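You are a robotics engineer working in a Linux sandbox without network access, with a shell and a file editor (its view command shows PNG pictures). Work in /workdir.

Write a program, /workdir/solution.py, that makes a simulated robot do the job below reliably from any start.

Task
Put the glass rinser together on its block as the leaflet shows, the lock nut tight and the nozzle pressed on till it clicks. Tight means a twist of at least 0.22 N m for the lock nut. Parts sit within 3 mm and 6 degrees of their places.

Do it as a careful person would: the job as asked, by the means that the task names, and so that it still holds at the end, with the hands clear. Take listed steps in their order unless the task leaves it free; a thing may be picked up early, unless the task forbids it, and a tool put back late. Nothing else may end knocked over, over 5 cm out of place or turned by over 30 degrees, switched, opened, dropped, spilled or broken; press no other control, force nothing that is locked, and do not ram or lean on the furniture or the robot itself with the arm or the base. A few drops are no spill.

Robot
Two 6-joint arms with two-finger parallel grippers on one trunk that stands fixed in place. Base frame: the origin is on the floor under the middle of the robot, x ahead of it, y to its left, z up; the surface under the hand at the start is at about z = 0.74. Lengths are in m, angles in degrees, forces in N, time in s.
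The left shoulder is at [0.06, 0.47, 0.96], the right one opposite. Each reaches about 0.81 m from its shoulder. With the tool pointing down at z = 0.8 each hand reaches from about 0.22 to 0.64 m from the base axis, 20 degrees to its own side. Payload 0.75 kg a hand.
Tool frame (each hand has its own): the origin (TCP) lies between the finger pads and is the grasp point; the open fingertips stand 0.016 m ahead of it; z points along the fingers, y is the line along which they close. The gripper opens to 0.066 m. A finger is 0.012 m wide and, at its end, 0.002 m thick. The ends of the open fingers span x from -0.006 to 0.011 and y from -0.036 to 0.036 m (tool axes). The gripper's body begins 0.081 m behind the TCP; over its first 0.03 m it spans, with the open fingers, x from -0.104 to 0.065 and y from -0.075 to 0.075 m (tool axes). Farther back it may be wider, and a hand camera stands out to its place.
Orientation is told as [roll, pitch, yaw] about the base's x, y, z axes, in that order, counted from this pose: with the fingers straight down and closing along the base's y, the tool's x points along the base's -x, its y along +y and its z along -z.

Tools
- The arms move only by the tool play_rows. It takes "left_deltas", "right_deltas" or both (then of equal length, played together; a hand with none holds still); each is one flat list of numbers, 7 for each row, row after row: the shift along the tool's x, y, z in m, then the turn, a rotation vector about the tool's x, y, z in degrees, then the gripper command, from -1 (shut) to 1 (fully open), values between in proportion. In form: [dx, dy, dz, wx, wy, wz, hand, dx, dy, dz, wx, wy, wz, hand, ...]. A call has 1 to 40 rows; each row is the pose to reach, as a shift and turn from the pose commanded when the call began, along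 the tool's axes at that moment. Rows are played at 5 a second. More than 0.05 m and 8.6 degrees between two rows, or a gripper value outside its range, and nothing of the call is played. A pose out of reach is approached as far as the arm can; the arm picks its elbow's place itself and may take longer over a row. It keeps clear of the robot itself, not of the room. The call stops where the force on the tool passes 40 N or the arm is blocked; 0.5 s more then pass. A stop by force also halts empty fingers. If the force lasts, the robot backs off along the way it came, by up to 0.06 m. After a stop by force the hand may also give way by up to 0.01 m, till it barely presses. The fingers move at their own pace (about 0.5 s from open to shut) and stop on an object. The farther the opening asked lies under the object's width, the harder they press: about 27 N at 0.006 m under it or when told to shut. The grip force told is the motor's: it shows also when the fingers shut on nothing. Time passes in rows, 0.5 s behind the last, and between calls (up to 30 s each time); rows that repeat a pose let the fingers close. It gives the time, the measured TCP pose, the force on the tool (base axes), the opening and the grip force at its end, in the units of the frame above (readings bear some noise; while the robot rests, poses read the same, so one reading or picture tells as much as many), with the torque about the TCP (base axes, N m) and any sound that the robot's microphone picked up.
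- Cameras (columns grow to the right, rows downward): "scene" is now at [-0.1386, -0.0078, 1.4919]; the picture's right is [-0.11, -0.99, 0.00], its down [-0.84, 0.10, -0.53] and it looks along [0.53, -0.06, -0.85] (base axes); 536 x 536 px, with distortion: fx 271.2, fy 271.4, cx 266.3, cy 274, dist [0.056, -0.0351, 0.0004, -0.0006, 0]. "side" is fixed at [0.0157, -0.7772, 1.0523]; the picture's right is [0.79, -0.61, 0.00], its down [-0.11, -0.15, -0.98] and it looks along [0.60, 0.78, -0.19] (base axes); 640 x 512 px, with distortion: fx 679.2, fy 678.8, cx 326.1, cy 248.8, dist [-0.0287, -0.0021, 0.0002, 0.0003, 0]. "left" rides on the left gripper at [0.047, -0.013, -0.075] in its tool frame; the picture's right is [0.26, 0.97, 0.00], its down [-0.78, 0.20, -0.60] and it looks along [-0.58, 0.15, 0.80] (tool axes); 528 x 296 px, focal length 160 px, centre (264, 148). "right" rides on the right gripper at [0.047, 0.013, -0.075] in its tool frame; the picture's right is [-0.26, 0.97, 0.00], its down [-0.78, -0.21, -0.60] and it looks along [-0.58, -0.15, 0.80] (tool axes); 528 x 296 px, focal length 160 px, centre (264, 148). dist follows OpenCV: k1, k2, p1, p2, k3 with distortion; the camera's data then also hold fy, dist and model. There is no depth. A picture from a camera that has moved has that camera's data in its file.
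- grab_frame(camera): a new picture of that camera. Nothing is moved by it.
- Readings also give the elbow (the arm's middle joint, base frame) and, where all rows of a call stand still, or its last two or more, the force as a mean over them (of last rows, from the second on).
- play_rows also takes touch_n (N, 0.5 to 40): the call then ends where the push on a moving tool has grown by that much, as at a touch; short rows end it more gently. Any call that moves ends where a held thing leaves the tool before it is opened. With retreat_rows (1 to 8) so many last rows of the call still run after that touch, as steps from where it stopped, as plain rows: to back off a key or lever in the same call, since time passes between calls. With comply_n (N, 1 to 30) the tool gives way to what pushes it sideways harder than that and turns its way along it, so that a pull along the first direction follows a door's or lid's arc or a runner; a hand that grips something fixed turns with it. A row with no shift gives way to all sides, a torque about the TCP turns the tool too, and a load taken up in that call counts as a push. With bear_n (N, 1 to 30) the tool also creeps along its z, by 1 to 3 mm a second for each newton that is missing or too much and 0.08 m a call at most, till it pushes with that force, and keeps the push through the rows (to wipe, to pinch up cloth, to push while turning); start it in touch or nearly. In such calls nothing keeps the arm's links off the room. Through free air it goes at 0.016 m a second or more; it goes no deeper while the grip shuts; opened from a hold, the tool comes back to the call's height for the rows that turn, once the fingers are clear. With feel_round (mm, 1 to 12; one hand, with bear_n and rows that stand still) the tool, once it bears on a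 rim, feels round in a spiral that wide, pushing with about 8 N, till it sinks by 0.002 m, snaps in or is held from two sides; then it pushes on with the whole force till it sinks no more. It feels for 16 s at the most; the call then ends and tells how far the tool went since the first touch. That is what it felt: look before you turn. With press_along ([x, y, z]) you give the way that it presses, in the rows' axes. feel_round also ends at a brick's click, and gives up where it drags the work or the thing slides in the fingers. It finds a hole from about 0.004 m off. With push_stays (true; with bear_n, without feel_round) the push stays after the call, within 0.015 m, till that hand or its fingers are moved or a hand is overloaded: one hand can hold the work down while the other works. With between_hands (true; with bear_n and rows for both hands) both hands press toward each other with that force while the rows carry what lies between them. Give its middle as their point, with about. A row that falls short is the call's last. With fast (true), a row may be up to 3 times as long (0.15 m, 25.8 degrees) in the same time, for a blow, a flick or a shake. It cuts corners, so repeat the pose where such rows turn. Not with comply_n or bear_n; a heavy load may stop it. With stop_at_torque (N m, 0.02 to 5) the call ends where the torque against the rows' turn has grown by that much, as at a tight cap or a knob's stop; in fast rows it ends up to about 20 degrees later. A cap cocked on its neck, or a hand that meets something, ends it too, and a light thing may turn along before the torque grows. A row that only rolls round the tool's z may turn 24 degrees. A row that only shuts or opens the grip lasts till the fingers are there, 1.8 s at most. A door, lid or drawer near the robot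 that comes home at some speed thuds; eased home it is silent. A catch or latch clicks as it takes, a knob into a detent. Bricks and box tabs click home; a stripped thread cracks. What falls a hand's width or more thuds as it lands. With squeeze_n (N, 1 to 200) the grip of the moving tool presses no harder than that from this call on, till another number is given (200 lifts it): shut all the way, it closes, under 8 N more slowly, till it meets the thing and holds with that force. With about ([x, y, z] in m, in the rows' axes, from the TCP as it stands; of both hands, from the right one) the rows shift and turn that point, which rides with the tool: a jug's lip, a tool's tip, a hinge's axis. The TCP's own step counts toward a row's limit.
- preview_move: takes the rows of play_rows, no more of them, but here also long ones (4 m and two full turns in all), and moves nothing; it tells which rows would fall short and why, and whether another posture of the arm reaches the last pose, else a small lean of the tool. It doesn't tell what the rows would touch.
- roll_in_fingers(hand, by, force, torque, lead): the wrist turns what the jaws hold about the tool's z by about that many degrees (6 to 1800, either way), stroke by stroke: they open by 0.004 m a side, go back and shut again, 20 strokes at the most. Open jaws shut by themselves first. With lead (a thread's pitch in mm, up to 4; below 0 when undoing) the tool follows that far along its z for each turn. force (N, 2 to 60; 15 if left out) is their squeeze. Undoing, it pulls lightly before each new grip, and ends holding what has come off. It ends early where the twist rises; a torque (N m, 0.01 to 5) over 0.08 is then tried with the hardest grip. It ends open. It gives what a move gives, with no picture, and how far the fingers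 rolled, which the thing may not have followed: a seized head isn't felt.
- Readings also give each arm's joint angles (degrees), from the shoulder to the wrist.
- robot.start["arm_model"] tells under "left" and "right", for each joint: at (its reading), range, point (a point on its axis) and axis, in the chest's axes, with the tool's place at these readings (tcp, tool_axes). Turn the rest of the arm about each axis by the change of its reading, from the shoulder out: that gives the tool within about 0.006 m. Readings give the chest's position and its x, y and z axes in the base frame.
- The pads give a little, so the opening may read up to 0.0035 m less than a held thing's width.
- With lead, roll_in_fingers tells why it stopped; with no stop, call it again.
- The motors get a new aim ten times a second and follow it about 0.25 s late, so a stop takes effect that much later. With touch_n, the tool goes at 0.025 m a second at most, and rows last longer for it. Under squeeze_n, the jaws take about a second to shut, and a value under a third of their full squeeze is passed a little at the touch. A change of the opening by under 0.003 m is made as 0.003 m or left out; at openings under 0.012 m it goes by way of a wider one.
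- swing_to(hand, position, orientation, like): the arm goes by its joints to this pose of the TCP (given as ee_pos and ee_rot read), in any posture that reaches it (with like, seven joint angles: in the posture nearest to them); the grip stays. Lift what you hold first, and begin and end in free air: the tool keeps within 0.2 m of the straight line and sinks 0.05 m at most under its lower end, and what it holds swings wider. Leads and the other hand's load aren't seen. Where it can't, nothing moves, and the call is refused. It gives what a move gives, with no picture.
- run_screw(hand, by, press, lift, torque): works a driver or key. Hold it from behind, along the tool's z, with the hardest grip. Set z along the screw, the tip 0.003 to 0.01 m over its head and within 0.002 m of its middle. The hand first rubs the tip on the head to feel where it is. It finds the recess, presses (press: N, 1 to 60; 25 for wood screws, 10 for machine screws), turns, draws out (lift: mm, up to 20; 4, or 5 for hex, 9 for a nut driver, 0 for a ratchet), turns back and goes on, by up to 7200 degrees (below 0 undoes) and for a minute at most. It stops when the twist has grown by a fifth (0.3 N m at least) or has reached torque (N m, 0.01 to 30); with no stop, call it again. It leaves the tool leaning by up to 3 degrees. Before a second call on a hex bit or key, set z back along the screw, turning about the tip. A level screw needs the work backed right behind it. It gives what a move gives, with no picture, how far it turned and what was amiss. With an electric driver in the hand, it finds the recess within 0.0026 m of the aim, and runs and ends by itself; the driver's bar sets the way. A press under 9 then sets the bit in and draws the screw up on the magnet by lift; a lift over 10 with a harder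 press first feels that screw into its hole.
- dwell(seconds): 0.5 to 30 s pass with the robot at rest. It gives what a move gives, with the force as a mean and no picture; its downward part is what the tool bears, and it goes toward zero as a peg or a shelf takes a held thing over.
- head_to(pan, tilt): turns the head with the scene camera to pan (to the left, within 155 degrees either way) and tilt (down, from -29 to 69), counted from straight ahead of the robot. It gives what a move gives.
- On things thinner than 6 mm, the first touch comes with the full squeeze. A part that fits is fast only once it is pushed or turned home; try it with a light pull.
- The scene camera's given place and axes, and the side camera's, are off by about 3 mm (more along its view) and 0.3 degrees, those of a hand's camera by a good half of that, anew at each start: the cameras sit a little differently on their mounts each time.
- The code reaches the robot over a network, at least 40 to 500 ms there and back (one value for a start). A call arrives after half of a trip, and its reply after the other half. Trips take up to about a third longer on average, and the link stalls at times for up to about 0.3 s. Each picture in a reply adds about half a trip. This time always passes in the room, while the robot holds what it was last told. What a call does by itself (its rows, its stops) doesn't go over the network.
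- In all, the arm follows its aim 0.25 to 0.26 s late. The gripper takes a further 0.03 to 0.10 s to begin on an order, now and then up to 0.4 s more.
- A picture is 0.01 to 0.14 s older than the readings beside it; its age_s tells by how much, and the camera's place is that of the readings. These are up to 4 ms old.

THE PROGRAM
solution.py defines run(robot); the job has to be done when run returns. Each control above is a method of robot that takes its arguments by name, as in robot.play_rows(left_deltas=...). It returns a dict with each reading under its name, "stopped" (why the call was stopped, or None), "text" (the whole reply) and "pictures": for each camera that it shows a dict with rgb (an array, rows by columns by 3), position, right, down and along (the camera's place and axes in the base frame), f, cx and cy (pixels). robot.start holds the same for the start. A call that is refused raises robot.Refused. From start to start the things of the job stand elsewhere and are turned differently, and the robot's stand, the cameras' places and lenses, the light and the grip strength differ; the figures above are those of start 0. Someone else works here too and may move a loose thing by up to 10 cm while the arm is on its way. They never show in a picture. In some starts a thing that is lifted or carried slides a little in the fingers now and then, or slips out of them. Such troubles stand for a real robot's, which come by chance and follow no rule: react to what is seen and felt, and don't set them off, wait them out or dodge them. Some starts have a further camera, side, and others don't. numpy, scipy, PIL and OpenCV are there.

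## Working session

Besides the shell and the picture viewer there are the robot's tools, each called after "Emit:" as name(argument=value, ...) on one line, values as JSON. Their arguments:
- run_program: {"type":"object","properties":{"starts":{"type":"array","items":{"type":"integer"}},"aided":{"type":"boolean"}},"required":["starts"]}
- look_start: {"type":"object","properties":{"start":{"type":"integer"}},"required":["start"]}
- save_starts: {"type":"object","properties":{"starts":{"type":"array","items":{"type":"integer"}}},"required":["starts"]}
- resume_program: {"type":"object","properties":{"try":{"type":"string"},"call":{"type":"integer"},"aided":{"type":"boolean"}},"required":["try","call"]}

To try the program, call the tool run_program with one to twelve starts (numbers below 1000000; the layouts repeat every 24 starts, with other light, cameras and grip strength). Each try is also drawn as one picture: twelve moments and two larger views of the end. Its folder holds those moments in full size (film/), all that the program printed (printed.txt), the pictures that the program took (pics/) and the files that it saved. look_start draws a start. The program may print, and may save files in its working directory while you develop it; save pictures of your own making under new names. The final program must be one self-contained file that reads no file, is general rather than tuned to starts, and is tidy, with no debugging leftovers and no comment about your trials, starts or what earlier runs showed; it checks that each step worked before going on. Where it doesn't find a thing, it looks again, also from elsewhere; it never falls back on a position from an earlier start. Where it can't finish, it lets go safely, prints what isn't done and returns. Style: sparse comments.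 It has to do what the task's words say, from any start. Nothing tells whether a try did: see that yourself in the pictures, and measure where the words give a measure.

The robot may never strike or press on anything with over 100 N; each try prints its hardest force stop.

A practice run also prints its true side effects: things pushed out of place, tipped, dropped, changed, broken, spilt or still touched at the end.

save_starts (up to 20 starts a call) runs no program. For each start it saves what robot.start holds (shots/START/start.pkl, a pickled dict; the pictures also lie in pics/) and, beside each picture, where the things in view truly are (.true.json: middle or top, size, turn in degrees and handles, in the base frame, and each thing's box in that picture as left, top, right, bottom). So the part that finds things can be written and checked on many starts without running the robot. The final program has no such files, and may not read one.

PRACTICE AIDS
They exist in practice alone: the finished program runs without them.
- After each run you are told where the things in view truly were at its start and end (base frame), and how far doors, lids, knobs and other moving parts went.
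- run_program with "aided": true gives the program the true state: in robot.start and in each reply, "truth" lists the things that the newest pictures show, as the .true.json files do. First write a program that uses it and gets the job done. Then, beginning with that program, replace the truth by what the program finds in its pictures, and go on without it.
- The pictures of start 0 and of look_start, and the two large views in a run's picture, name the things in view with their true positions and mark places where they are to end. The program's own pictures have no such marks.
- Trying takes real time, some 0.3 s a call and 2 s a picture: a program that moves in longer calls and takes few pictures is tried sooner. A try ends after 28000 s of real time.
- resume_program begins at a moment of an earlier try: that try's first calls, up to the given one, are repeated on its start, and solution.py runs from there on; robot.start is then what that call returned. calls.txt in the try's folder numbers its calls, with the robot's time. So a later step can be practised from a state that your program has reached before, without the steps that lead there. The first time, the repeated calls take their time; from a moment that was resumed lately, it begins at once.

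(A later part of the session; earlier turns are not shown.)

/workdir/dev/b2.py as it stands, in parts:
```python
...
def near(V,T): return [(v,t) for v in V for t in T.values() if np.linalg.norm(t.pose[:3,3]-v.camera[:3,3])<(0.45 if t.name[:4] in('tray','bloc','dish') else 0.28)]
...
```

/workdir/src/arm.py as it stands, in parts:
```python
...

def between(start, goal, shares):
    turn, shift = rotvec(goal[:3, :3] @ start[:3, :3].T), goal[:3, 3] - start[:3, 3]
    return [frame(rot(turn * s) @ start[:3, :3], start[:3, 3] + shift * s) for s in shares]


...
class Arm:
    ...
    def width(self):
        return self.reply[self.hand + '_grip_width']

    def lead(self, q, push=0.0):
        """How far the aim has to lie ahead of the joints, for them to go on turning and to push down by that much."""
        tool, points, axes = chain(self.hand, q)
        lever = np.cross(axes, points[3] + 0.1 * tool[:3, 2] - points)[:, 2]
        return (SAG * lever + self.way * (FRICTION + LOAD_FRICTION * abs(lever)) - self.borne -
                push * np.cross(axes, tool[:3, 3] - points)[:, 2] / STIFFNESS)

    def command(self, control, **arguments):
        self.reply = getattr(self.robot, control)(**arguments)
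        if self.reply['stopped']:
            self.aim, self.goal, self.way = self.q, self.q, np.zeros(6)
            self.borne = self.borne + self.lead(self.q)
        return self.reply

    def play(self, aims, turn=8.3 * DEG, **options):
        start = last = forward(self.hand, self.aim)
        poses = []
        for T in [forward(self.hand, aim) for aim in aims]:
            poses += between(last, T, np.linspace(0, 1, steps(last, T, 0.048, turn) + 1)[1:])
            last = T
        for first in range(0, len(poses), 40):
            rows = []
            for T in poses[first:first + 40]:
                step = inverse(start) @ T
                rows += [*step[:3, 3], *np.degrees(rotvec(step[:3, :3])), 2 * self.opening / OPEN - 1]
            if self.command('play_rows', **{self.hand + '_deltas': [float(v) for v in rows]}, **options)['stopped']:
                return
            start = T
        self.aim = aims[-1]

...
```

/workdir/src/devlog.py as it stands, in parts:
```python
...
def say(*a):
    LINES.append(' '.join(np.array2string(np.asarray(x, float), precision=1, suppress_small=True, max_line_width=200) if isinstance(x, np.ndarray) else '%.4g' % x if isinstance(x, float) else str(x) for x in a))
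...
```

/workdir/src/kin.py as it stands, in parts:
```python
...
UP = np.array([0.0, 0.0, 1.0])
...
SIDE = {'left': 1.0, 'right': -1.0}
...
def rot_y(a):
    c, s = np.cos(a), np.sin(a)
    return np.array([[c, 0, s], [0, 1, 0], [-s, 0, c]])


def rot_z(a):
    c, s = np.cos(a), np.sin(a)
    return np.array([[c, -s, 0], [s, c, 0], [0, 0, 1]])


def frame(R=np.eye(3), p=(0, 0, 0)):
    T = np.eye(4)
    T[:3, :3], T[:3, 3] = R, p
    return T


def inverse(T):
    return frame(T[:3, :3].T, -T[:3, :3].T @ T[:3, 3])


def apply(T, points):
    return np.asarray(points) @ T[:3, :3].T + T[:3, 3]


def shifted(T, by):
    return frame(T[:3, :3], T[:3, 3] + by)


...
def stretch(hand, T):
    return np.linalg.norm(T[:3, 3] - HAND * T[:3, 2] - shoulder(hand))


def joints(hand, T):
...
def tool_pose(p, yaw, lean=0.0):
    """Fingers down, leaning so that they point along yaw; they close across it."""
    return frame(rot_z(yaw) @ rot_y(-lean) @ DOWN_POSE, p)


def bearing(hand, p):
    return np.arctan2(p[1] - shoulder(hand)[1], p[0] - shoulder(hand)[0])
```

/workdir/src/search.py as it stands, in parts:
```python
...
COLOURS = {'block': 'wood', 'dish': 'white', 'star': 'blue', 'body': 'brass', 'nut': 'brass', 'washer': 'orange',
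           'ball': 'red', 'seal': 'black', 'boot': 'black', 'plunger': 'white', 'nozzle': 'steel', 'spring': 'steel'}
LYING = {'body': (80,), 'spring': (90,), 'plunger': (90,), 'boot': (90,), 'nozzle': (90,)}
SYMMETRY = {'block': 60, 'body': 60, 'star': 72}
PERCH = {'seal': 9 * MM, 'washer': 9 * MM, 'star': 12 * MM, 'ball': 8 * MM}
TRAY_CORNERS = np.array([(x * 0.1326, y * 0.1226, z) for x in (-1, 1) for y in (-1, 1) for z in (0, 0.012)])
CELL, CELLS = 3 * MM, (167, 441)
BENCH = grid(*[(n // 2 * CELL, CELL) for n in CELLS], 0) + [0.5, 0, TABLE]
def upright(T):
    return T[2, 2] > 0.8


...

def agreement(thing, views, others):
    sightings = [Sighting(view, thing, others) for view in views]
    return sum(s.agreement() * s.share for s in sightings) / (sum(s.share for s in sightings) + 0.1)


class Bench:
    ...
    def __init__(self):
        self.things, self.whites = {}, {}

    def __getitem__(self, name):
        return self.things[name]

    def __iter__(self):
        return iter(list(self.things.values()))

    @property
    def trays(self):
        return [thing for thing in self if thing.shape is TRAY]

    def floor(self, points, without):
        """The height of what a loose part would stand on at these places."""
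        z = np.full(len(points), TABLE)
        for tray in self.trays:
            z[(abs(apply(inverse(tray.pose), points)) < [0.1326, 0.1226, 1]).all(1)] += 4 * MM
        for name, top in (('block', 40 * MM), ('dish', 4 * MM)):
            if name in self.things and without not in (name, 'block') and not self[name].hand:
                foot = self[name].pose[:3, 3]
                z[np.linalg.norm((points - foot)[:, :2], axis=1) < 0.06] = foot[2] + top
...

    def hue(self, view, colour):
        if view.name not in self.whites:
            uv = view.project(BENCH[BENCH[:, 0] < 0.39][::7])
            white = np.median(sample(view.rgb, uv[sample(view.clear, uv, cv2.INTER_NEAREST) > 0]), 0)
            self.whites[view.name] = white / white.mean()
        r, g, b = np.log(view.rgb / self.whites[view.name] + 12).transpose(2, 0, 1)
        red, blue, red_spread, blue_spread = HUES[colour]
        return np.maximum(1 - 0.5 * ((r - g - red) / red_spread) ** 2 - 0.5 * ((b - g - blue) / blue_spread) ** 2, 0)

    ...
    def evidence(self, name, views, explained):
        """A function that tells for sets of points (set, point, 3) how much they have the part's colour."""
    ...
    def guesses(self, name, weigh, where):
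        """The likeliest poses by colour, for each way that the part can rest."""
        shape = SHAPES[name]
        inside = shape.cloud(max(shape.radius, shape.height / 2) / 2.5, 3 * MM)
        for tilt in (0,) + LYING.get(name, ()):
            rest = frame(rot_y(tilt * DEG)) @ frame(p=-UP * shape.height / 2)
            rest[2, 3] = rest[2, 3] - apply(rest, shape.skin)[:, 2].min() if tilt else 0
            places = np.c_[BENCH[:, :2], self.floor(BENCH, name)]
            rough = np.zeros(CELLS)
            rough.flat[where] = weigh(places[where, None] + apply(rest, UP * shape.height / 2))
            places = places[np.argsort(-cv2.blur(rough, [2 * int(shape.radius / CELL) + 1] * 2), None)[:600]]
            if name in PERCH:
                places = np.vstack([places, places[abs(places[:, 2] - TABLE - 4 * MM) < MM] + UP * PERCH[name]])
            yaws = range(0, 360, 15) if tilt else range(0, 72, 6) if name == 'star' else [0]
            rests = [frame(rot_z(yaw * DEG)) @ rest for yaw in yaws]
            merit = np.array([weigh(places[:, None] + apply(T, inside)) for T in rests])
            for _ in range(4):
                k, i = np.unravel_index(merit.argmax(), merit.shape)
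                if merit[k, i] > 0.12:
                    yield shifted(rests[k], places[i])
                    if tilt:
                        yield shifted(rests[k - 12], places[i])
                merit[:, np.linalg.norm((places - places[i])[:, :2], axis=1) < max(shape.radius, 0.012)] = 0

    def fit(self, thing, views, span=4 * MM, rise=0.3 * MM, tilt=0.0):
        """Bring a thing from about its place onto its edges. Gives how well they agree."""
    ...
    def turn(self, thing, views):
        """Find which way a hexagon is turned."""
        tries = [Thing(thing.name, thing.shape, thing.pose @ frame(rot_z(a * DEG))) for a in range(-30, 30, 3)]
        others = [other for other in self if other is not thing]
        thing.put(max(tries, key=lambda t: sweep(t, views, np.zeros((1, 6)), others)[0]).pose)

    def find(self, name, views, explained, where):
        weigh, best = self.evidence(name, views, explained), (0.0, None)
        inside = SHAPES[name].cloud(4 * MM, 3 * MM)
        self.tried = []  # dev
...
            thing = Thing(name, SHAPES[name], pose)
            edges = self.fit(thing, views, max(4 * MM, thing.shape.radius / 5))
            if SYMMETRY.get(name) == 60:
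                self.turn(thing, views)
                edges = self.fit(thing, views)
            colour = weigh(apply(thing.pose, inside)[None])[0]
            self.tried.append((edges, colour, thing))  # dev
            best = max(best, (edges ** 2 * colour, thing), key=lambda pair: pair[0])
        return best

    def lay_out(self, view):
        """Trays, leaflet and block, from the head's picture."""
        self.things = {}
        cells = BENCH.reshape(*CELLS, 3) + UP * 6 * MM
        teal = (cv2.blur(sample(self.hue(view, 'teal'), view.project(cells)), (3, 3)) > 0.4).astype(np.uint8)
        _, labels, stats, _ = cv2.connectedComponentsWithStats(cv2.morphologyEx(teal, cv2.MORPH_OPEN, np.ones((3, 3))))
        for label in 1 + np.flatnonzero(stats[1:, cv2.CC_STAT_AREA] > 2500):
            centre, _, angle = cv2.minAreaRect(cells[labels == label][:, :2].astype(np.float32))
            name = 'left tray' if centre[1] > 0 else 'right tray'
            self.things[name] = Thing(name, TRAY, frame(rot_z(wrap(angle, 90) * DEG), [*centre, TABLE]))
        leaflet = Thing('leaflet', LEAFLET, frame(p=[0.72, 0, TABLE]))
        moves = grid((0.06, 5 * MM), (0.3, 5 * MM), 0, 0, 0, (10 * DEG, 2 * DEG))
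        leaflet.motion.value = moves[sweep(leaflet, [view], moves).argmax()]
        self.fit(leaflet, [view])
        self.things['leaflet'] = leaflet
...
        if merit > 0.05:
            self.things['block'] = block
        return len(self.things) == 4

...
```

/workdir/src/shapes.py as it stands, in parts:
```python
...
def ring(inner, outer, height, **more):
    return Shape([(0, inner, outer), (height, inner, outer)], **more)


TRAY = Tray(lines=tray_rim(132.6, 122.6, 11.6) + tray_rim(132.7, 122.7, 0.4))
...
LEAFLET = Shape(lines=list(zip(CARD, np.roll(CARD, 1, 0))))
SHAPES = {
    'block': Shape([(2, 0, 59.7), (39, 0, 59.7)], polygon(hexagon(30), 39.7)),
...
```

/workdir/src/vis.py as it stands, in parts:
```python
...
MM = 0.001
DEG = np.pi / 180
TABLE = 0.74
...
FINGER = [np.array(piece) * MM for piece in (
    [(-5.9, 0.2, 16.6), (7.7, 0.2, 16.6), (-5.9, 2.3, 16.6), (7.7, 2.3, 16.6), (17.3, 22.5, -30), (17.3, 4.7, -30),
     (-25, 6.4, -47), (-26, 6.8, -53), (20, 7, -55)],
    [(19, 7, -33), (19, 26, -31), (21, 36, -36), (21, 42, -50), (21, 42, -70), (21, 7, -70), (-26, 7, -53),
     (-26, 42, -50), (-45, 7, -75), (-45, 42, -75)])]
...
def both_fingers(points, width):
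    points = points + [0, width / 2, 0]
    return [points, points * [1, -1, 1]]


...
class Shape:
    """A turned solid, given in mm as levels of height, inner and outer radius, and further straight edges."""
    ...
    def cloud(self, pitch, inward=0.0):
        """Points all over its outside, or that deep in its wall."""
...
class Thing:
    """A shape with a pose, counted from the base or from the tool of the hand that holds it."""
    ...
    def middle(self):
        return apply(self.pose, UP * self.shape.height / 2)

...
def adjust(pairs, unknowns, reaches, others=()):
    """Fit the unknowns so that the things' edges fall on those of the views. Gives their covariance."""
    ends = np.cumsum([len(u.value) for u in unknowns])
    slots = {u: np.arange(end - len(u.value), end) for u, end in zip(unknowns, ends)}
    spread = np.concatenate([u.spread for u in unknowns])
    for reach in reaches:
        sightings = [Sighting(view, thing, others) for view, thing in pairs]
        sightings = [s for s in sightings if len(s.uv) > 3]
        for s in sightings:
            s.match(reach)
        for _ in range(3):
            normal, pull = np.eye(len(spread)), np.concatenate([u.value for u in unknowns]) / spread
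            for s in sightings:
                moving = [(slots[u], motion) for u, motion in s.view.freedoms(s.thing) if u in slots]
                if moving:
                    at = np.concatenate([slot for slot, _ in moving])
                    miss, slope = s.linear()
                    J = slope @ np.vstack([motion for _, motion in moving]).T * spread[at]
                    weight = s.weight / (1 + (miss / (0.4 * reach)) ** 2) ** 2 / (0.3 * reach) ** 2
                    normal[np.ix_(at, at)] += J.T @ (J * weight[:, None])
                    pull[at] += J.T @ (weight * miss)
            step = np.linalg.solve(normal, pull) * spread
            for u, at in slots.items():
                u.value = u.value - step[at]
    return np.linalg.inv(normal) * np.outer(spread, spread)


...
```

View /workdir/dev/m.png

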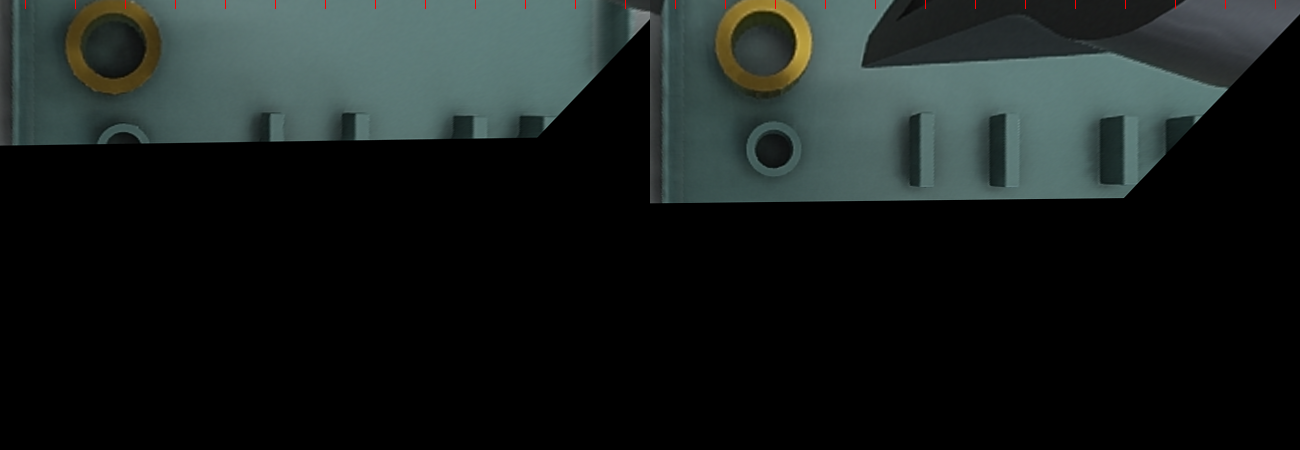

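View /workdir/dev/m1.png

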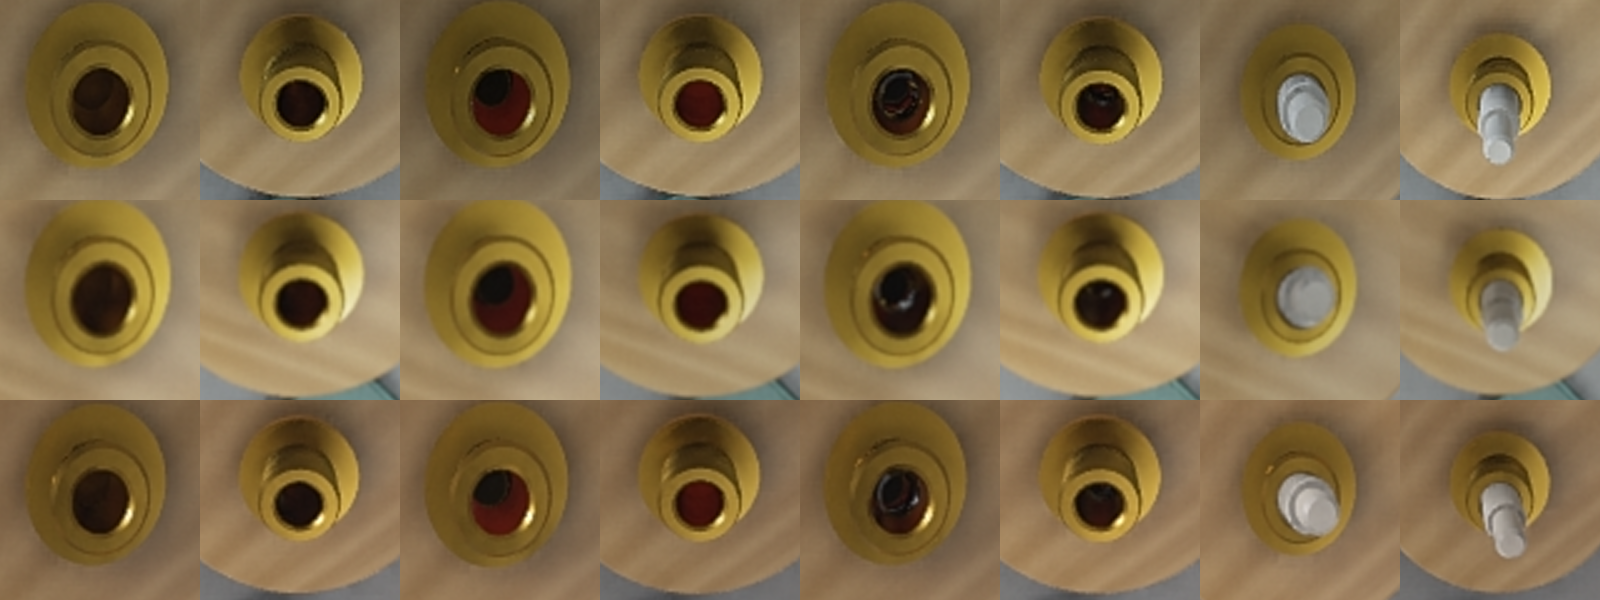

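```bash
cd /workdir/src; python3 - <<'E'
s=open('search.py').read()
a=s.index("        for tilt in (0,) + LYING"); b=s.index("            yaws = range")
s=s[:a]+'''        rests = [np.eye(4)] + ([frame(p=UP * PERCH[name])] if name in PERCH else [])
        if name in LYING:
            lying = frame(rot_y(LYING[name] * DEG)) @ frame(p=-UP * shape.height / 2)
            rests.append(shifted(lying, -UP * apply(lying, shape.skin)[:, 2].min()))
        floor = np.c_[BENCH[:, :2], self.floor(BENCH, name)]
        for rest in rests:
            rough, tilt = np.zeros(CELLS), not upright(rest)
            rough.flat[where] = weigh(floor[where, None] + apply(rest, UP * shape.height / 2))
            places = floor[np.argsort(-cv2.blur(rough, [2 * int(shape.radius / CELL) + 1] * 2), None)[:600]]
'''+s[b:]
s=s.replace("LYING = {'body': (80,), 'spring': (90,), 'plunger': (90,), 'boot': (90,), 'nozzle': (90,)}","LYING = {'body': 80, 'spring': 90, 'plunger': 90, 'boot': 90, 'nozzle': 90}")
s=s.replace("for _ in range(4):\n                k, i","for _ in range(3):\n                k, i")
s=s.replace('''    def hue(self, view, colour):''','''    def ceiling(self, start, end):
        """A height that clears all that stands near this way."""
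        way = np.linspace(start[:2], end[:2], 12)
        return max([apply(thing.pose, thing.shape.skin)[:, 2].max() for thing in self if thing.name in SHAPES and
                    not thing.hand and np.linalg.norm(way - thing.middle[:2], axis=1).min() < 0.15] + [TABLE + 0.06])

    def obstacles(self, without):
        points = [apply(thing.pose, thing.shape.skin) for thing in self if thing is not without and not thing.hand]
        points += [apply(tray.pose, TRAY.skin * [0.977, 0.975, 1]) for tray in self.trays]
        return np.vstack(points + [apply(self['left tray'].pose, FITTINGS), apply(self['leaflet'].pose, CARD_FACE)])

    def hue(self, view, colour):''')
a=s.index("    def find(self"); b=s.index("    def lay_out")
s=s[:a]+'''    def find(self, name, views, where, least):
        """Look for a part in these cells of the bench; keep it if that share of its edges shows."""
        self.things.pop(name, None)
        later = list(COLOURS)[list(COLOURS).index(name):]
        weigh = self.evidence(name, views, [t for t in self if t.name not in later or t.name in self.stack])
        inside, best = SHAPES[name].cloud(4 * MM, 3 * MM), (0.04, None)
        self.tried = []  # dev
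        for pose in self.guesses(name, weigh, where):
            thing = Thing(name, SHAPES[name], pose)
            edges = self.fit(thing, views, max(4 * MM, thing.shape.radius / 5))
            if name in HEXAGONS:
                self.turn(thing, views)
                edges = self.fit(thing, views)
            merit = edges ** 2 * weigh(apply(thing.pose, inside)[None])[0]
            self.tried.append((edges, merit / max(edges, 1e-6) ** 2, thing))  # dev
            if edges > least and merit > best[0]:
                best = merit, thing
        if best[1]:
            self.things[name] = best[1]
        return best[1]

'''+s[b:]
s=s.replace('''        merit, block = self.find('block', [view], self, BENCH[:, 0] < 0.72)
        if merit > 0.05:
            self.things['block'] = block
''','''        self.find('block', [view], BENCH[:, 0] < 0.72, 0.3)
''')
s=s.replace("self.things, self.whites = {}, {}","self.things, self.whites, self.stack = {}, {}, ['block']")
s=s.replace("SYMMETRY = {'block': 60, 'body': 60, 'star': 72}","HEXAGONS = ('block', 'body')")
s=s.replace("TRAY_CORNERS = np.array([(x * 0.1326, y * 0.1226, z) for x in (-1, 1) for y in (-1, 1) for z in (0, 0.012)])\n","")
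s=s.replace('''def agreement(thing''','''def near(p, radius, points=BENCH):
    return np.linalg.norm(points[..., :2] - p[:2], axis=-1) < radius


def agreement(thing''')
open('search.py','w').write(s)
s=open('shapes.py').read()
s=s.replace('''SHAPES = {''','''CARD_FACE = np.vstack([np.linspace((0, y, 0), (135, y, 265), 25) for y in range(-210, 211, 12)]) * MM
# The cups and ribs of the left tray.
FITTINGS = np.vstack([ring(0, r, top).skin + np.array([x, y, 0]) * MM
                      for x, y, r, top in ((0, 80, 11, 16), (-80.5, 70, 10, 9), (-80, 0, 6, 8))] +
                     [Shape(lines=[[(-15, y + side, z), (15, y + side, z)] for side in (-2.5, 2.5) for z in (8, 13)]).skin
                      for y in (19, -15, -62, -90)])
SHAPES = {''')
open('shapes.py','w').write(s)
s=open('arm.py').read()
s=s.replace('''def between(''','''class Mishap(Exception):
    """A step went wrong, and may be tried again."""


def between(''')
s=s.replace('''            self.borne = self.borne + self.lead(self.q)
''','''            self.borne = self.borne + self.lead(self.q)
            if 'stop_at_torque' not in arguments:
                raise Mishap(self.reply['stopped'])
''')
s=s.replace('''            if self.command('play_rows', **{self.hand + '_deltas': [float(v) for v in rows]}, **options)['stopped']:
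                return
''','''            self.command('play_rows', **{self.hand + '_deltas': [float(v) for v in rows]}, **options)
''').replace("        return self.reply\n\n    def play","\n    def play")
s=s.replace('''    def lead(self''','''    @property
    def twist(self):
        return self.reply[self.hand + '_moment'][2]

    def lead(self''')
open('arm.py','w').write(s)
E
cat > grasp.py <<'E'

# ---------------------------------------------------------------- holds
# hand: the one that looks for it first; width, pad: its width and the pads' height where it is held;
# on: the part that it goes on; entry, depth, seat: the height over the table where its foot meets that part,
# how far it is led on from there, and where it ends. In mm and N.
Part = namedtuple('Part', 'hand width pad squeeze on entry depth seat')
PARTS = {'body': Part('left', 25, 37, 25, 'block', 40, 10, 26),
         'ball': Part('left', 12, 6, 8, 'body', 76, 0, 30),
         'spring': Part('left', 12, 12, 6, 'body', 76, 5, 42),
         'plunger': Part('left', 9, 45, 15, 'body', 76, 14, 60),
         'seal': Part('left', 50, 1.5, 5, 'body', 76, 16, 56),
         'dish': Part('right', 4, 10, 27, 'body', 76, 12, 60),
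         'washer': Part('left', 40, 1, 10, 'body', 76, 6, 64),
         'nut': Part('left', 38, 7, 20, 'body', 76, 3, 75),
         'boot': Part('left', 27, 9, 6, 'plunger', 96, 12, 79),
         'star': Part('right', 7, 2, 27, 'plunger', 114, 14, 95.5),
         'nozzle': Part('right', 17, 9, 27, 'plunger', 114, 4, 104)}
TIP, PAD = np.array([1, 0, 16.6]) * MM, np.array([1, 0, 12.6]) * MM
HOUSINGS = [np.array(list(product(*spans))) * MM for spans in (((-104, 68), (-75, 75), (-150, -81)),
                                                                ((30, 68), (-38, 38), (-81, -62)))]
REACH = 0.586
STATION = np.array([0.335, 0.005, TABLE])


def gripper(*openings):
    """Convex pieces that hold the hand while its fingers go between these openings; the blades come first."""
    return [np.vstack([both_fingers(piece, w)[side] for w in openings]) for piece in FINGER for side in (0, 1)] + HOUSINGS


def slant(T):
    return np.arccos(np.clip(-T[2, 2], -1, 1))


def strain(hand, T):
    """How awkward a pose is for the arm."""
    q = joints(hand, T) / DEG
    if stretch(hand, T) > REACH or not 15 < q[4] < 115 or abs(q[3]) > 100 or abs(q[5]) > 125:
        return np.inf
    return 0.03 * abs(q[5]) + 0.03 * abs(q[3]) + 0.3 * max(35 - q[4], 0)


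def facing(hand, p, distance, turn=0.0, lean=0.0, yaw=None):
    """The tool pointing at p from that far, leaning more if the arm's reach asks for it."""
    for tilt in np.arange(lean, 70 * DEG, DEG):
        T = tool_pose(p, bearing(hand, p) if yaw is None else yaw, tilt) @ frame(rot_z(-turn), [0, 0, -distance])
        if stretch(hand, T) < REACH - 5 * MM:
            break
    return T


def setting(hand, held, p, yaws=np.arange(0, 360, 10) * DEG):
    """The easiest turn in which the hand can hold a part upright over p, and its strain."""
    strains = [strain(hand, frame(rot_z(yaw), p + UP * 0.012) @ inverse(held)) for yaw in yaws]
    return rot_z(yaws[np.argmin(strains)]), min(strains)


def holds(hand, thing):
    """Tool poses in the part's own frame, with the pads on it."""
    pad = UP * PARTS[thing.name].pad * MM
    for yaw in np.arange(0, 360, 72 if thing.name == 'star' else 10) * DEG:
        out = {'dish': [0, 0.0622 * SIDE[hand], 0], 'star': [0.023, 0, 0]}.get(thing.name, [0, 0, 0])
        for lean in np.arange(-20, 45, 4) if upright(thing.pose) else np.arange(-135, 136, 5):
            yield tool_pose(pad + rot_z(yaw) @ out, yaw, lean * DEG) @ frame(p=-PAD)


def fit_to_mount(hand, name, hold):
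    """Whether the part can go on the stack as it is held."""
    steep = slant(hold) < {'nozzle': 10, 'spring': 58, 'plunger': 58, 'body': 58, 'boot': 52}.get(name, 45) * DEG
    return steep and setting(hand, inverse(hold), STATION + UP * PARTS[name].entry * MM)[1] < 20


def best_hold(hand, thing, bench, clear_of_floor):
    """The hold and the opening that keep the hand farthest from other things, at the least lean."""
    width, options = PARTS[thing.name].width * MM, []
    floor = bench.floor(thing.middle[None], thing.name)[0]
    points = bench.obstacles(thing)
    points = points[near(thing.middle, 0.2, points)]
    for gap, gap_cost in ((6 * MM, 0), (3.5 * MM, 4)):
        opening = max(width + 2 * gap, 13 * MM)
        pieces = gripper(width, opening)
        planes = [ConvexHull(piece).equations for piece in pieces]
        for hold, aside in product(holds(hand, thing), (0, -2.5, 2.5)):
            T = thing.pose @ hold @ frame(p=[aside * MM, 0, 0])
            if slant(T) < 45 * DEG and abs(T[2, 1]) < 0.4:
                lift = max(floor + clear_of_floor - apply(T, np.vstack(pieces[:2]))[:, 2].min(), 0)
                T = shifted(T, UP * lift)
                cost = (strain(hand, shifted(T, UP * 0.02)) + (0.1 * slant(T) + 0.2 * slant(hold)) / DEG +
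                        30 * abs(T[2, 1]) + 0.4 * (lift / MM) ** 2 + 2 * abs(aside) + gap_cost)
                if cost < np.inf and apply(T, np.vstack(pieces[2:]))[:, 2].min() > floor + 8 * MM:
                    options.append((cost, T, opening, planes))
    best = np.inf, None, None
    for cost, T, opening, planes in sorted(options, key=lambda option: option[0]):
        if cost > best[0]:
            break
        seen, hold = apply(inverse(T), points), inverse(thing.pose) @ T
        clear = min((seen @ p[:, :3].T + p[:, 3]).max(1).min() - 3 * MM * (k > 1) for k, p in enumerate(planes))
        cost += 1.5 * max(5 - clear / MM, 0) ** 2
        if cost < best[0]:
            cost += 25 * (not fit_to_mount(hand, thing.name, hold))
        if cost < best[0]:
            best = cost, hold, opening
            info = clear / MM, slant(T) / DEG, slant(hold) / DEG, joints(hand, T)[5] / DEG, opening / MM, apply(hold, PAD) / MM  # dev
    if best[1] is None:
        raise Mishap(f'the {thing.name} lies out of reach')
    say('  hold cost', best[0], 'clear, slant, lean, q5, opening, pad', *info)  # dev
    return best[1:]
E
sed -i '1s/.*/from collections import namedtuple\nfrom itertools import product\n\nimport cv2\nimport numpy as np\nfrom scipy.spatial import ConvexHull/;2d' kin.py; head -9 kin.py
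grep -h "press\|snap" ../runs/020_start1/dev.txt ../runs/018_start1/dev.txt | cut -c1-230 | head -30; grep -h "bit\|turned" ../runs/020_start1/dev.txt ../runs/019_start1/dev.txt| cut -c1-150 | head -24
```

```text
from collections import namedtuple
from itertools import product

import cv2
import numpy as np
from scipy.spatial import ConvexHull
from scipy.spatial.transform import Rotation

# ---------------------------------------------------------------- geometry
STATE press 133
press 2 849.3 [349.4  10.4 866.8] tilt [0.9 1.6] q5 4.456 [2.2, 5.4, 7.0] [-0.08, 0.07, 0.02] 0.0151 <nozzle [350, 13, 861] [849, 874] t2 y-58.0> <plunger [349, 15, 827] [799, 854] t5 y88.0> <star [347, 12, 840] [832, 847] t4 y-14
press 4 851.1 [349.4  10.4 866.3] tilt [1.  1.7] q5 4.468 [1.2, 2.8, 9.0] [0.0, 0.03, -0.02] 0.0151 <nozzle [350, 13, 861] [848, 874] t2 y-58.0> <plunger [349, 15, 827] [799, 854] t5 y89.0> <star [347, 12, 840] [832, 847] t4 y-146
press 6 853 [349.3  10.1 865.8] tilt [0.9 1.5] q5 4.446 [0.8, 0.5, 9.8] [0.09, -0.02, -0.04] 0.0151 <nozzle [350, 13, 860] [848, 873] t2 y-58.0> <plunger [349, 15, 827] [799, 854] t6 y89.0> <star [347, 11, 839] [832, 847] t4 y-145
press 8 854.8 [349.4  10.2 865.5] tilt [0.9 1.6] q5 4.452 [1.5, 2.3, 11.1] [-0.05, 0.06, 0.0] 0.0151 <nozzle [350, 13, 860] [848, 873] t2 y-58.0> <plunger [349, 15, 827] [799, 854] t6 y89.0> <star [347, 11, 839] [832, 847] t4 y-14
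press 10 856.6 [348.8   9.7 864.7] tilt [0.8 1.6] q5 4.42 [-1.2, -0.8, 12.5] [0.1, -0.03, -0.01] 0.0151 <nozzle [349, 12, 860] [847, 872] t2 y-58.0> <plunger [349, 15, 827] [799, 854] t6 y89.0> <star [346, 11, 839] [831, 848] t4 y
   ! 144 heard: snap
press 13 858.4 [346.9   9.3 858.7] tilt [0.2 1. ] q5 4.465 [-2.2, -2.8, 11.6] [0.14, -0.05, -0.03] 0.0151 <nozzle [347, 11, 854] [841, 866] t2 y-57.0> <plunger [348, 14, 824] [797, 852] t6 y91.0> <star [345, 10, 837] [831, 844] t2
press 16 860.2 [347.4   9.8 858.1] tilt [0.5 1.4] q5 4.489 [0.6, 2.4, 19.5] [-0.03, 0.15, -0.02] 0.0151 <nozzle [348, 12, 853] [840, 866] t2 y-57.0> <plunger [348, 15, 823] [796, 851] t6 y91.0> <star [345, 11, 837] [831, 842] t2 y
press 20 862.1 [347.5  10.  857.8] tilt [0.6 1.6] q5 4.447 [2.9, 4.8, 24.5] [-0.2, 0.16, -0.05] 0.0151 <nozzle [348, 12, 853] [840, 865] t2 y-57.0> <plunger [348, 15, 823] [796, 851] t5 y91.0> <star [345, 11, 836] [831, 842] t1 y-
press 24 864 [347.2   9.5 857.8] tilt [0.5 1.4] q5 4.434 [-2.3, -3.5, 23.0] [0.09, 0.0, -0.06] 0.0151 <nozzle [347, 12, 853] [840, 865] t2 y-57.0> <plunger [348, 14, 823] [796, 851] t6 y91.0> <star [345, 11, 836] [831, 842] t2 y-1
press 31.3 628.9 [346.4  17.5 823.3] tilt [-0.1  0.5] q5 -0.0337 [0.5, 0.0, 13.9] [-0.05, 0.01, 0.02] 0.0362
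STATE press 181
press 0 809.8 [350.   14.5 874.2] tilt [3.  2.6] q5 5.443 [0.3, 0.2, -1.4] [0.04, 0.04, 0.04] 0.0157 <nozzle [350, 15, 866] [854, 879] t4 y-60.0> <plunger [349, 16, 827] [799, 854] t3 y85.0>
press 5 811.8 [350.2  14.8 874.6] tilt [3.1 2.7] q5 5.461 [3.6, 5.9, 0.3] [0.08, 0.03, -0.05] 0.0157 <nozzle [350, 15, 867] [854, 880] t4 y-60.0> <plunger [349, 16, 827] [799, 854] t3 y84.0>
press 10 813.9 [348.7  13.6 872.8] tilt [2.7 2.5] q5 5.491 [3.1, 5.2, 0.9] [-0.04, 0.03, 0.03] 0.0157 <nozzle [348, 14, 865] [852, 878] t4 y-60.0> <plunger [349, 16, 827] [799, 854] t3 y86.0>
press 15 815.9 [347.4  11.4 863.2] tilt [2.1 1.7] q5 5.457 [0.3, 2.5, 13.7] [-0.04, 0.09, -0.01] 0.0157 <nozzle [347, 12, 855] [843, 868] t3 y-60.0> <plunger [347, 14, 822] [794, 850] t6 y89.0>
press 20 817.9 [347.4  12.7 858.3] tilt [2.3 2.3] q5 5.506 [2.1, 5.3, 21.4] [-0.09, 0.22, -0.02] 0.0151 <nozzle [347, 13, 853] [841, 865] t1 y-59.0> <plunger [347, 15, 819] [792, 847] t4 y90.0>
press 25 819.9 [348.2  13.  859.9] tilt [2.6 2.6] q5 5.452 [1.0, 1.7, 32.3] [-0.11, 0.31, -0.05] 0.0154 <nozzle [347, 14, 855] [843, 867] t1 y-59.0> <plunger [348, 15, 821] [794, 849] t4 y90.0>
bit 4 672.3 [347.6  16.6 824.2] tilt [0.1 0.2] q5 -80.44 [3.0, -5.2, 16.9] [0.1, -0.02, 0.23] 0.0354 <nut [348, 16, 813] [807, 819] t0 y165.0> <body [
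bit 5 673.8 [347.5  16.8 824.1] tilt [0.2 0.2] q5 -78.86 [-1.3, 0.9, 15.3] [-0.13, -0.1, 0.3] 0.0354
bit 6 674.8 [347.5  16.7 824. ] tilt [0.2 0.2] q5 -76.88 [0.3, 1.1, 15.0] [-0.1, -0.12, 0.32] 0.0354 <nut [348, 16, 813] [807, 819] t0 y162.0> <body [
bit 7 676.2 [347.5  16.7 823.9] tilt [0.2 0.3] q5 -75.22 [-1.1, 1.3, 15.4] [-0.13, -0.08, 0.34] 0.0354
bit 8 677.2 [347.7  16.5 823.6] tilt [0.2 0.2] q5 -72.99 [3.2, -5.2, 15.6] [0.12, 0.0, 0.38] 0.0354 <nut [348, 17, 813] [807, 819] t0 y159.0> <body [3
bit 9 678.6 [347.6  16.7 823.5] tilt [0.1 0.3] q5 -71.25 [-0.3, -0.5, 14.8] [-0.12, -0.13, 0.48] 0.0354
bit 10 679.6 [347.7  16.6 823.3] tilt [0.1 0.2] q5 -69.22 [3.8, -5.1, 14.9] [0.13, 0.0, 0.48] 0.0354 <nut [348, 17, 813] [807, 819] t0 y157.0> <body [
bit 11 681.1 [347.6  16.6 823.3] tilt [0.1 0.3] q5 -67.26 [0.3, 1.2, 13.6] [-0.22, -0.16, 0.39] 0.0354
bit 12 682.1 [347.7  16.6 823.2] tilt [0.1 0.2] q5 -65.25 [3.3, -5.6, 16.1] [0.17, -0.01, 0.41] 0.0354 <nut [348, 17, 813] [807, 819] t0 y153.0> <body
bit 13 683.5 [347.7  16.6 823.2] tilt [0.1 0.2] q5 -63.14 [3.3, -5.1, 16.5] [0.16, -0.01, 0.47] 0.0354
bit 14 684.6 [347.6  16.6 823.2] tilt [0.1 0.2] q5 -61.44 [-0.9, 0.6, 14.5] [-0.23, -0.13, 0.52] 0.0354 <nut [348, 17, 813] [807, 819] t0 y149.0> <bod
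bit 1 160.4 [349.9  13.4 823.8] tilt [-0.1  0.6] q5 -92.24 [1.2, -2.3, 16.9] [0.05, -0.01, 0.24] 0.0244 <nut [579, 339, 750] [744, 756] t0 y-144.0> <b
bit 2 161.8 [349.9  13.6 823.4] tilt [-0.2  0.5] q5 -90.41 [2.9, -3.6, 16.2] [0.03, -0.03, 0.23] 0.0244
bit 3 162.8 [350.   13.6 822.9] tilt [-0.1  0.6] q5 -88.24 [1.4, -2.7, 16.3] [0.02, -0.05, 0.22] 0.0244 <nut [579, 339, 750] [744, 756] t0 y-144.0> <b
bit 4 164.2 [350.   13.6 822.6] tilt [-0.1  0.6] q5 -86.37 [2.2, -3.7, 14.8] [0.02, -0.01, 0.18] 0.0244
bit 5 165.3 [350.   13.7 822.1] tilt [-0.2  0.6] q5 -84.13 [1.8, -3.9, 15.7] [0.02, -0.02, 0.19] 0.0244 <nut [579, 339, 750] [744, 756] t0 y-144.0> <b
bit 6 166.7 [350.   13.8 821.8] tilt [-0.1  0.7] q5 -82.36 [2.5, -4.2, 13.3] [-0.04, -0.02, 0.15] 0.0244
bit 7 167.7 [350.1  13.9 821.3] tilt [-0.1  0.7] q5 -80.07 [-0.2, 0.3, 14.8] [-0.18, -0.11, 0.11] 0.0241 <nut [579, 339, 750] [744, 756] t0 y-144.0> <
bit 8 169.1 [349.9  13.9 820.8] tilt [-0.1  0.8] q5 -77.83 [-0.2, 0.1, 13.6] [-0.15, -0.1, 0.01] 0.0238
bit 9 170.1 [349.9  13.6 820.6] tilt [-0.2  0.7] q5 -76.22 [1.8, -3.7, 13.4] [-0.14, -0.07, 0.1] 0.0238 <nut [579, 339, 750] [744, 756] t0 y-144.0> <b
bit 10 171.5 [349.9  13.5 820.1] tilt [-0.   0.5] q5 -74.37 [4.7, -6.3, 14.0] [0.02, -0.02, 0.17] 0.0238
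bit 11 172.5 [349.7  13.9 820.2] tilt [0.  0.5] q5 -72.38 [2.3, -2.9, 10.9] [-0.13, -0.08, 0.32] 0.0238 <nut [579, 339, 750] [744, 756] t0 y-144.0> <b
```

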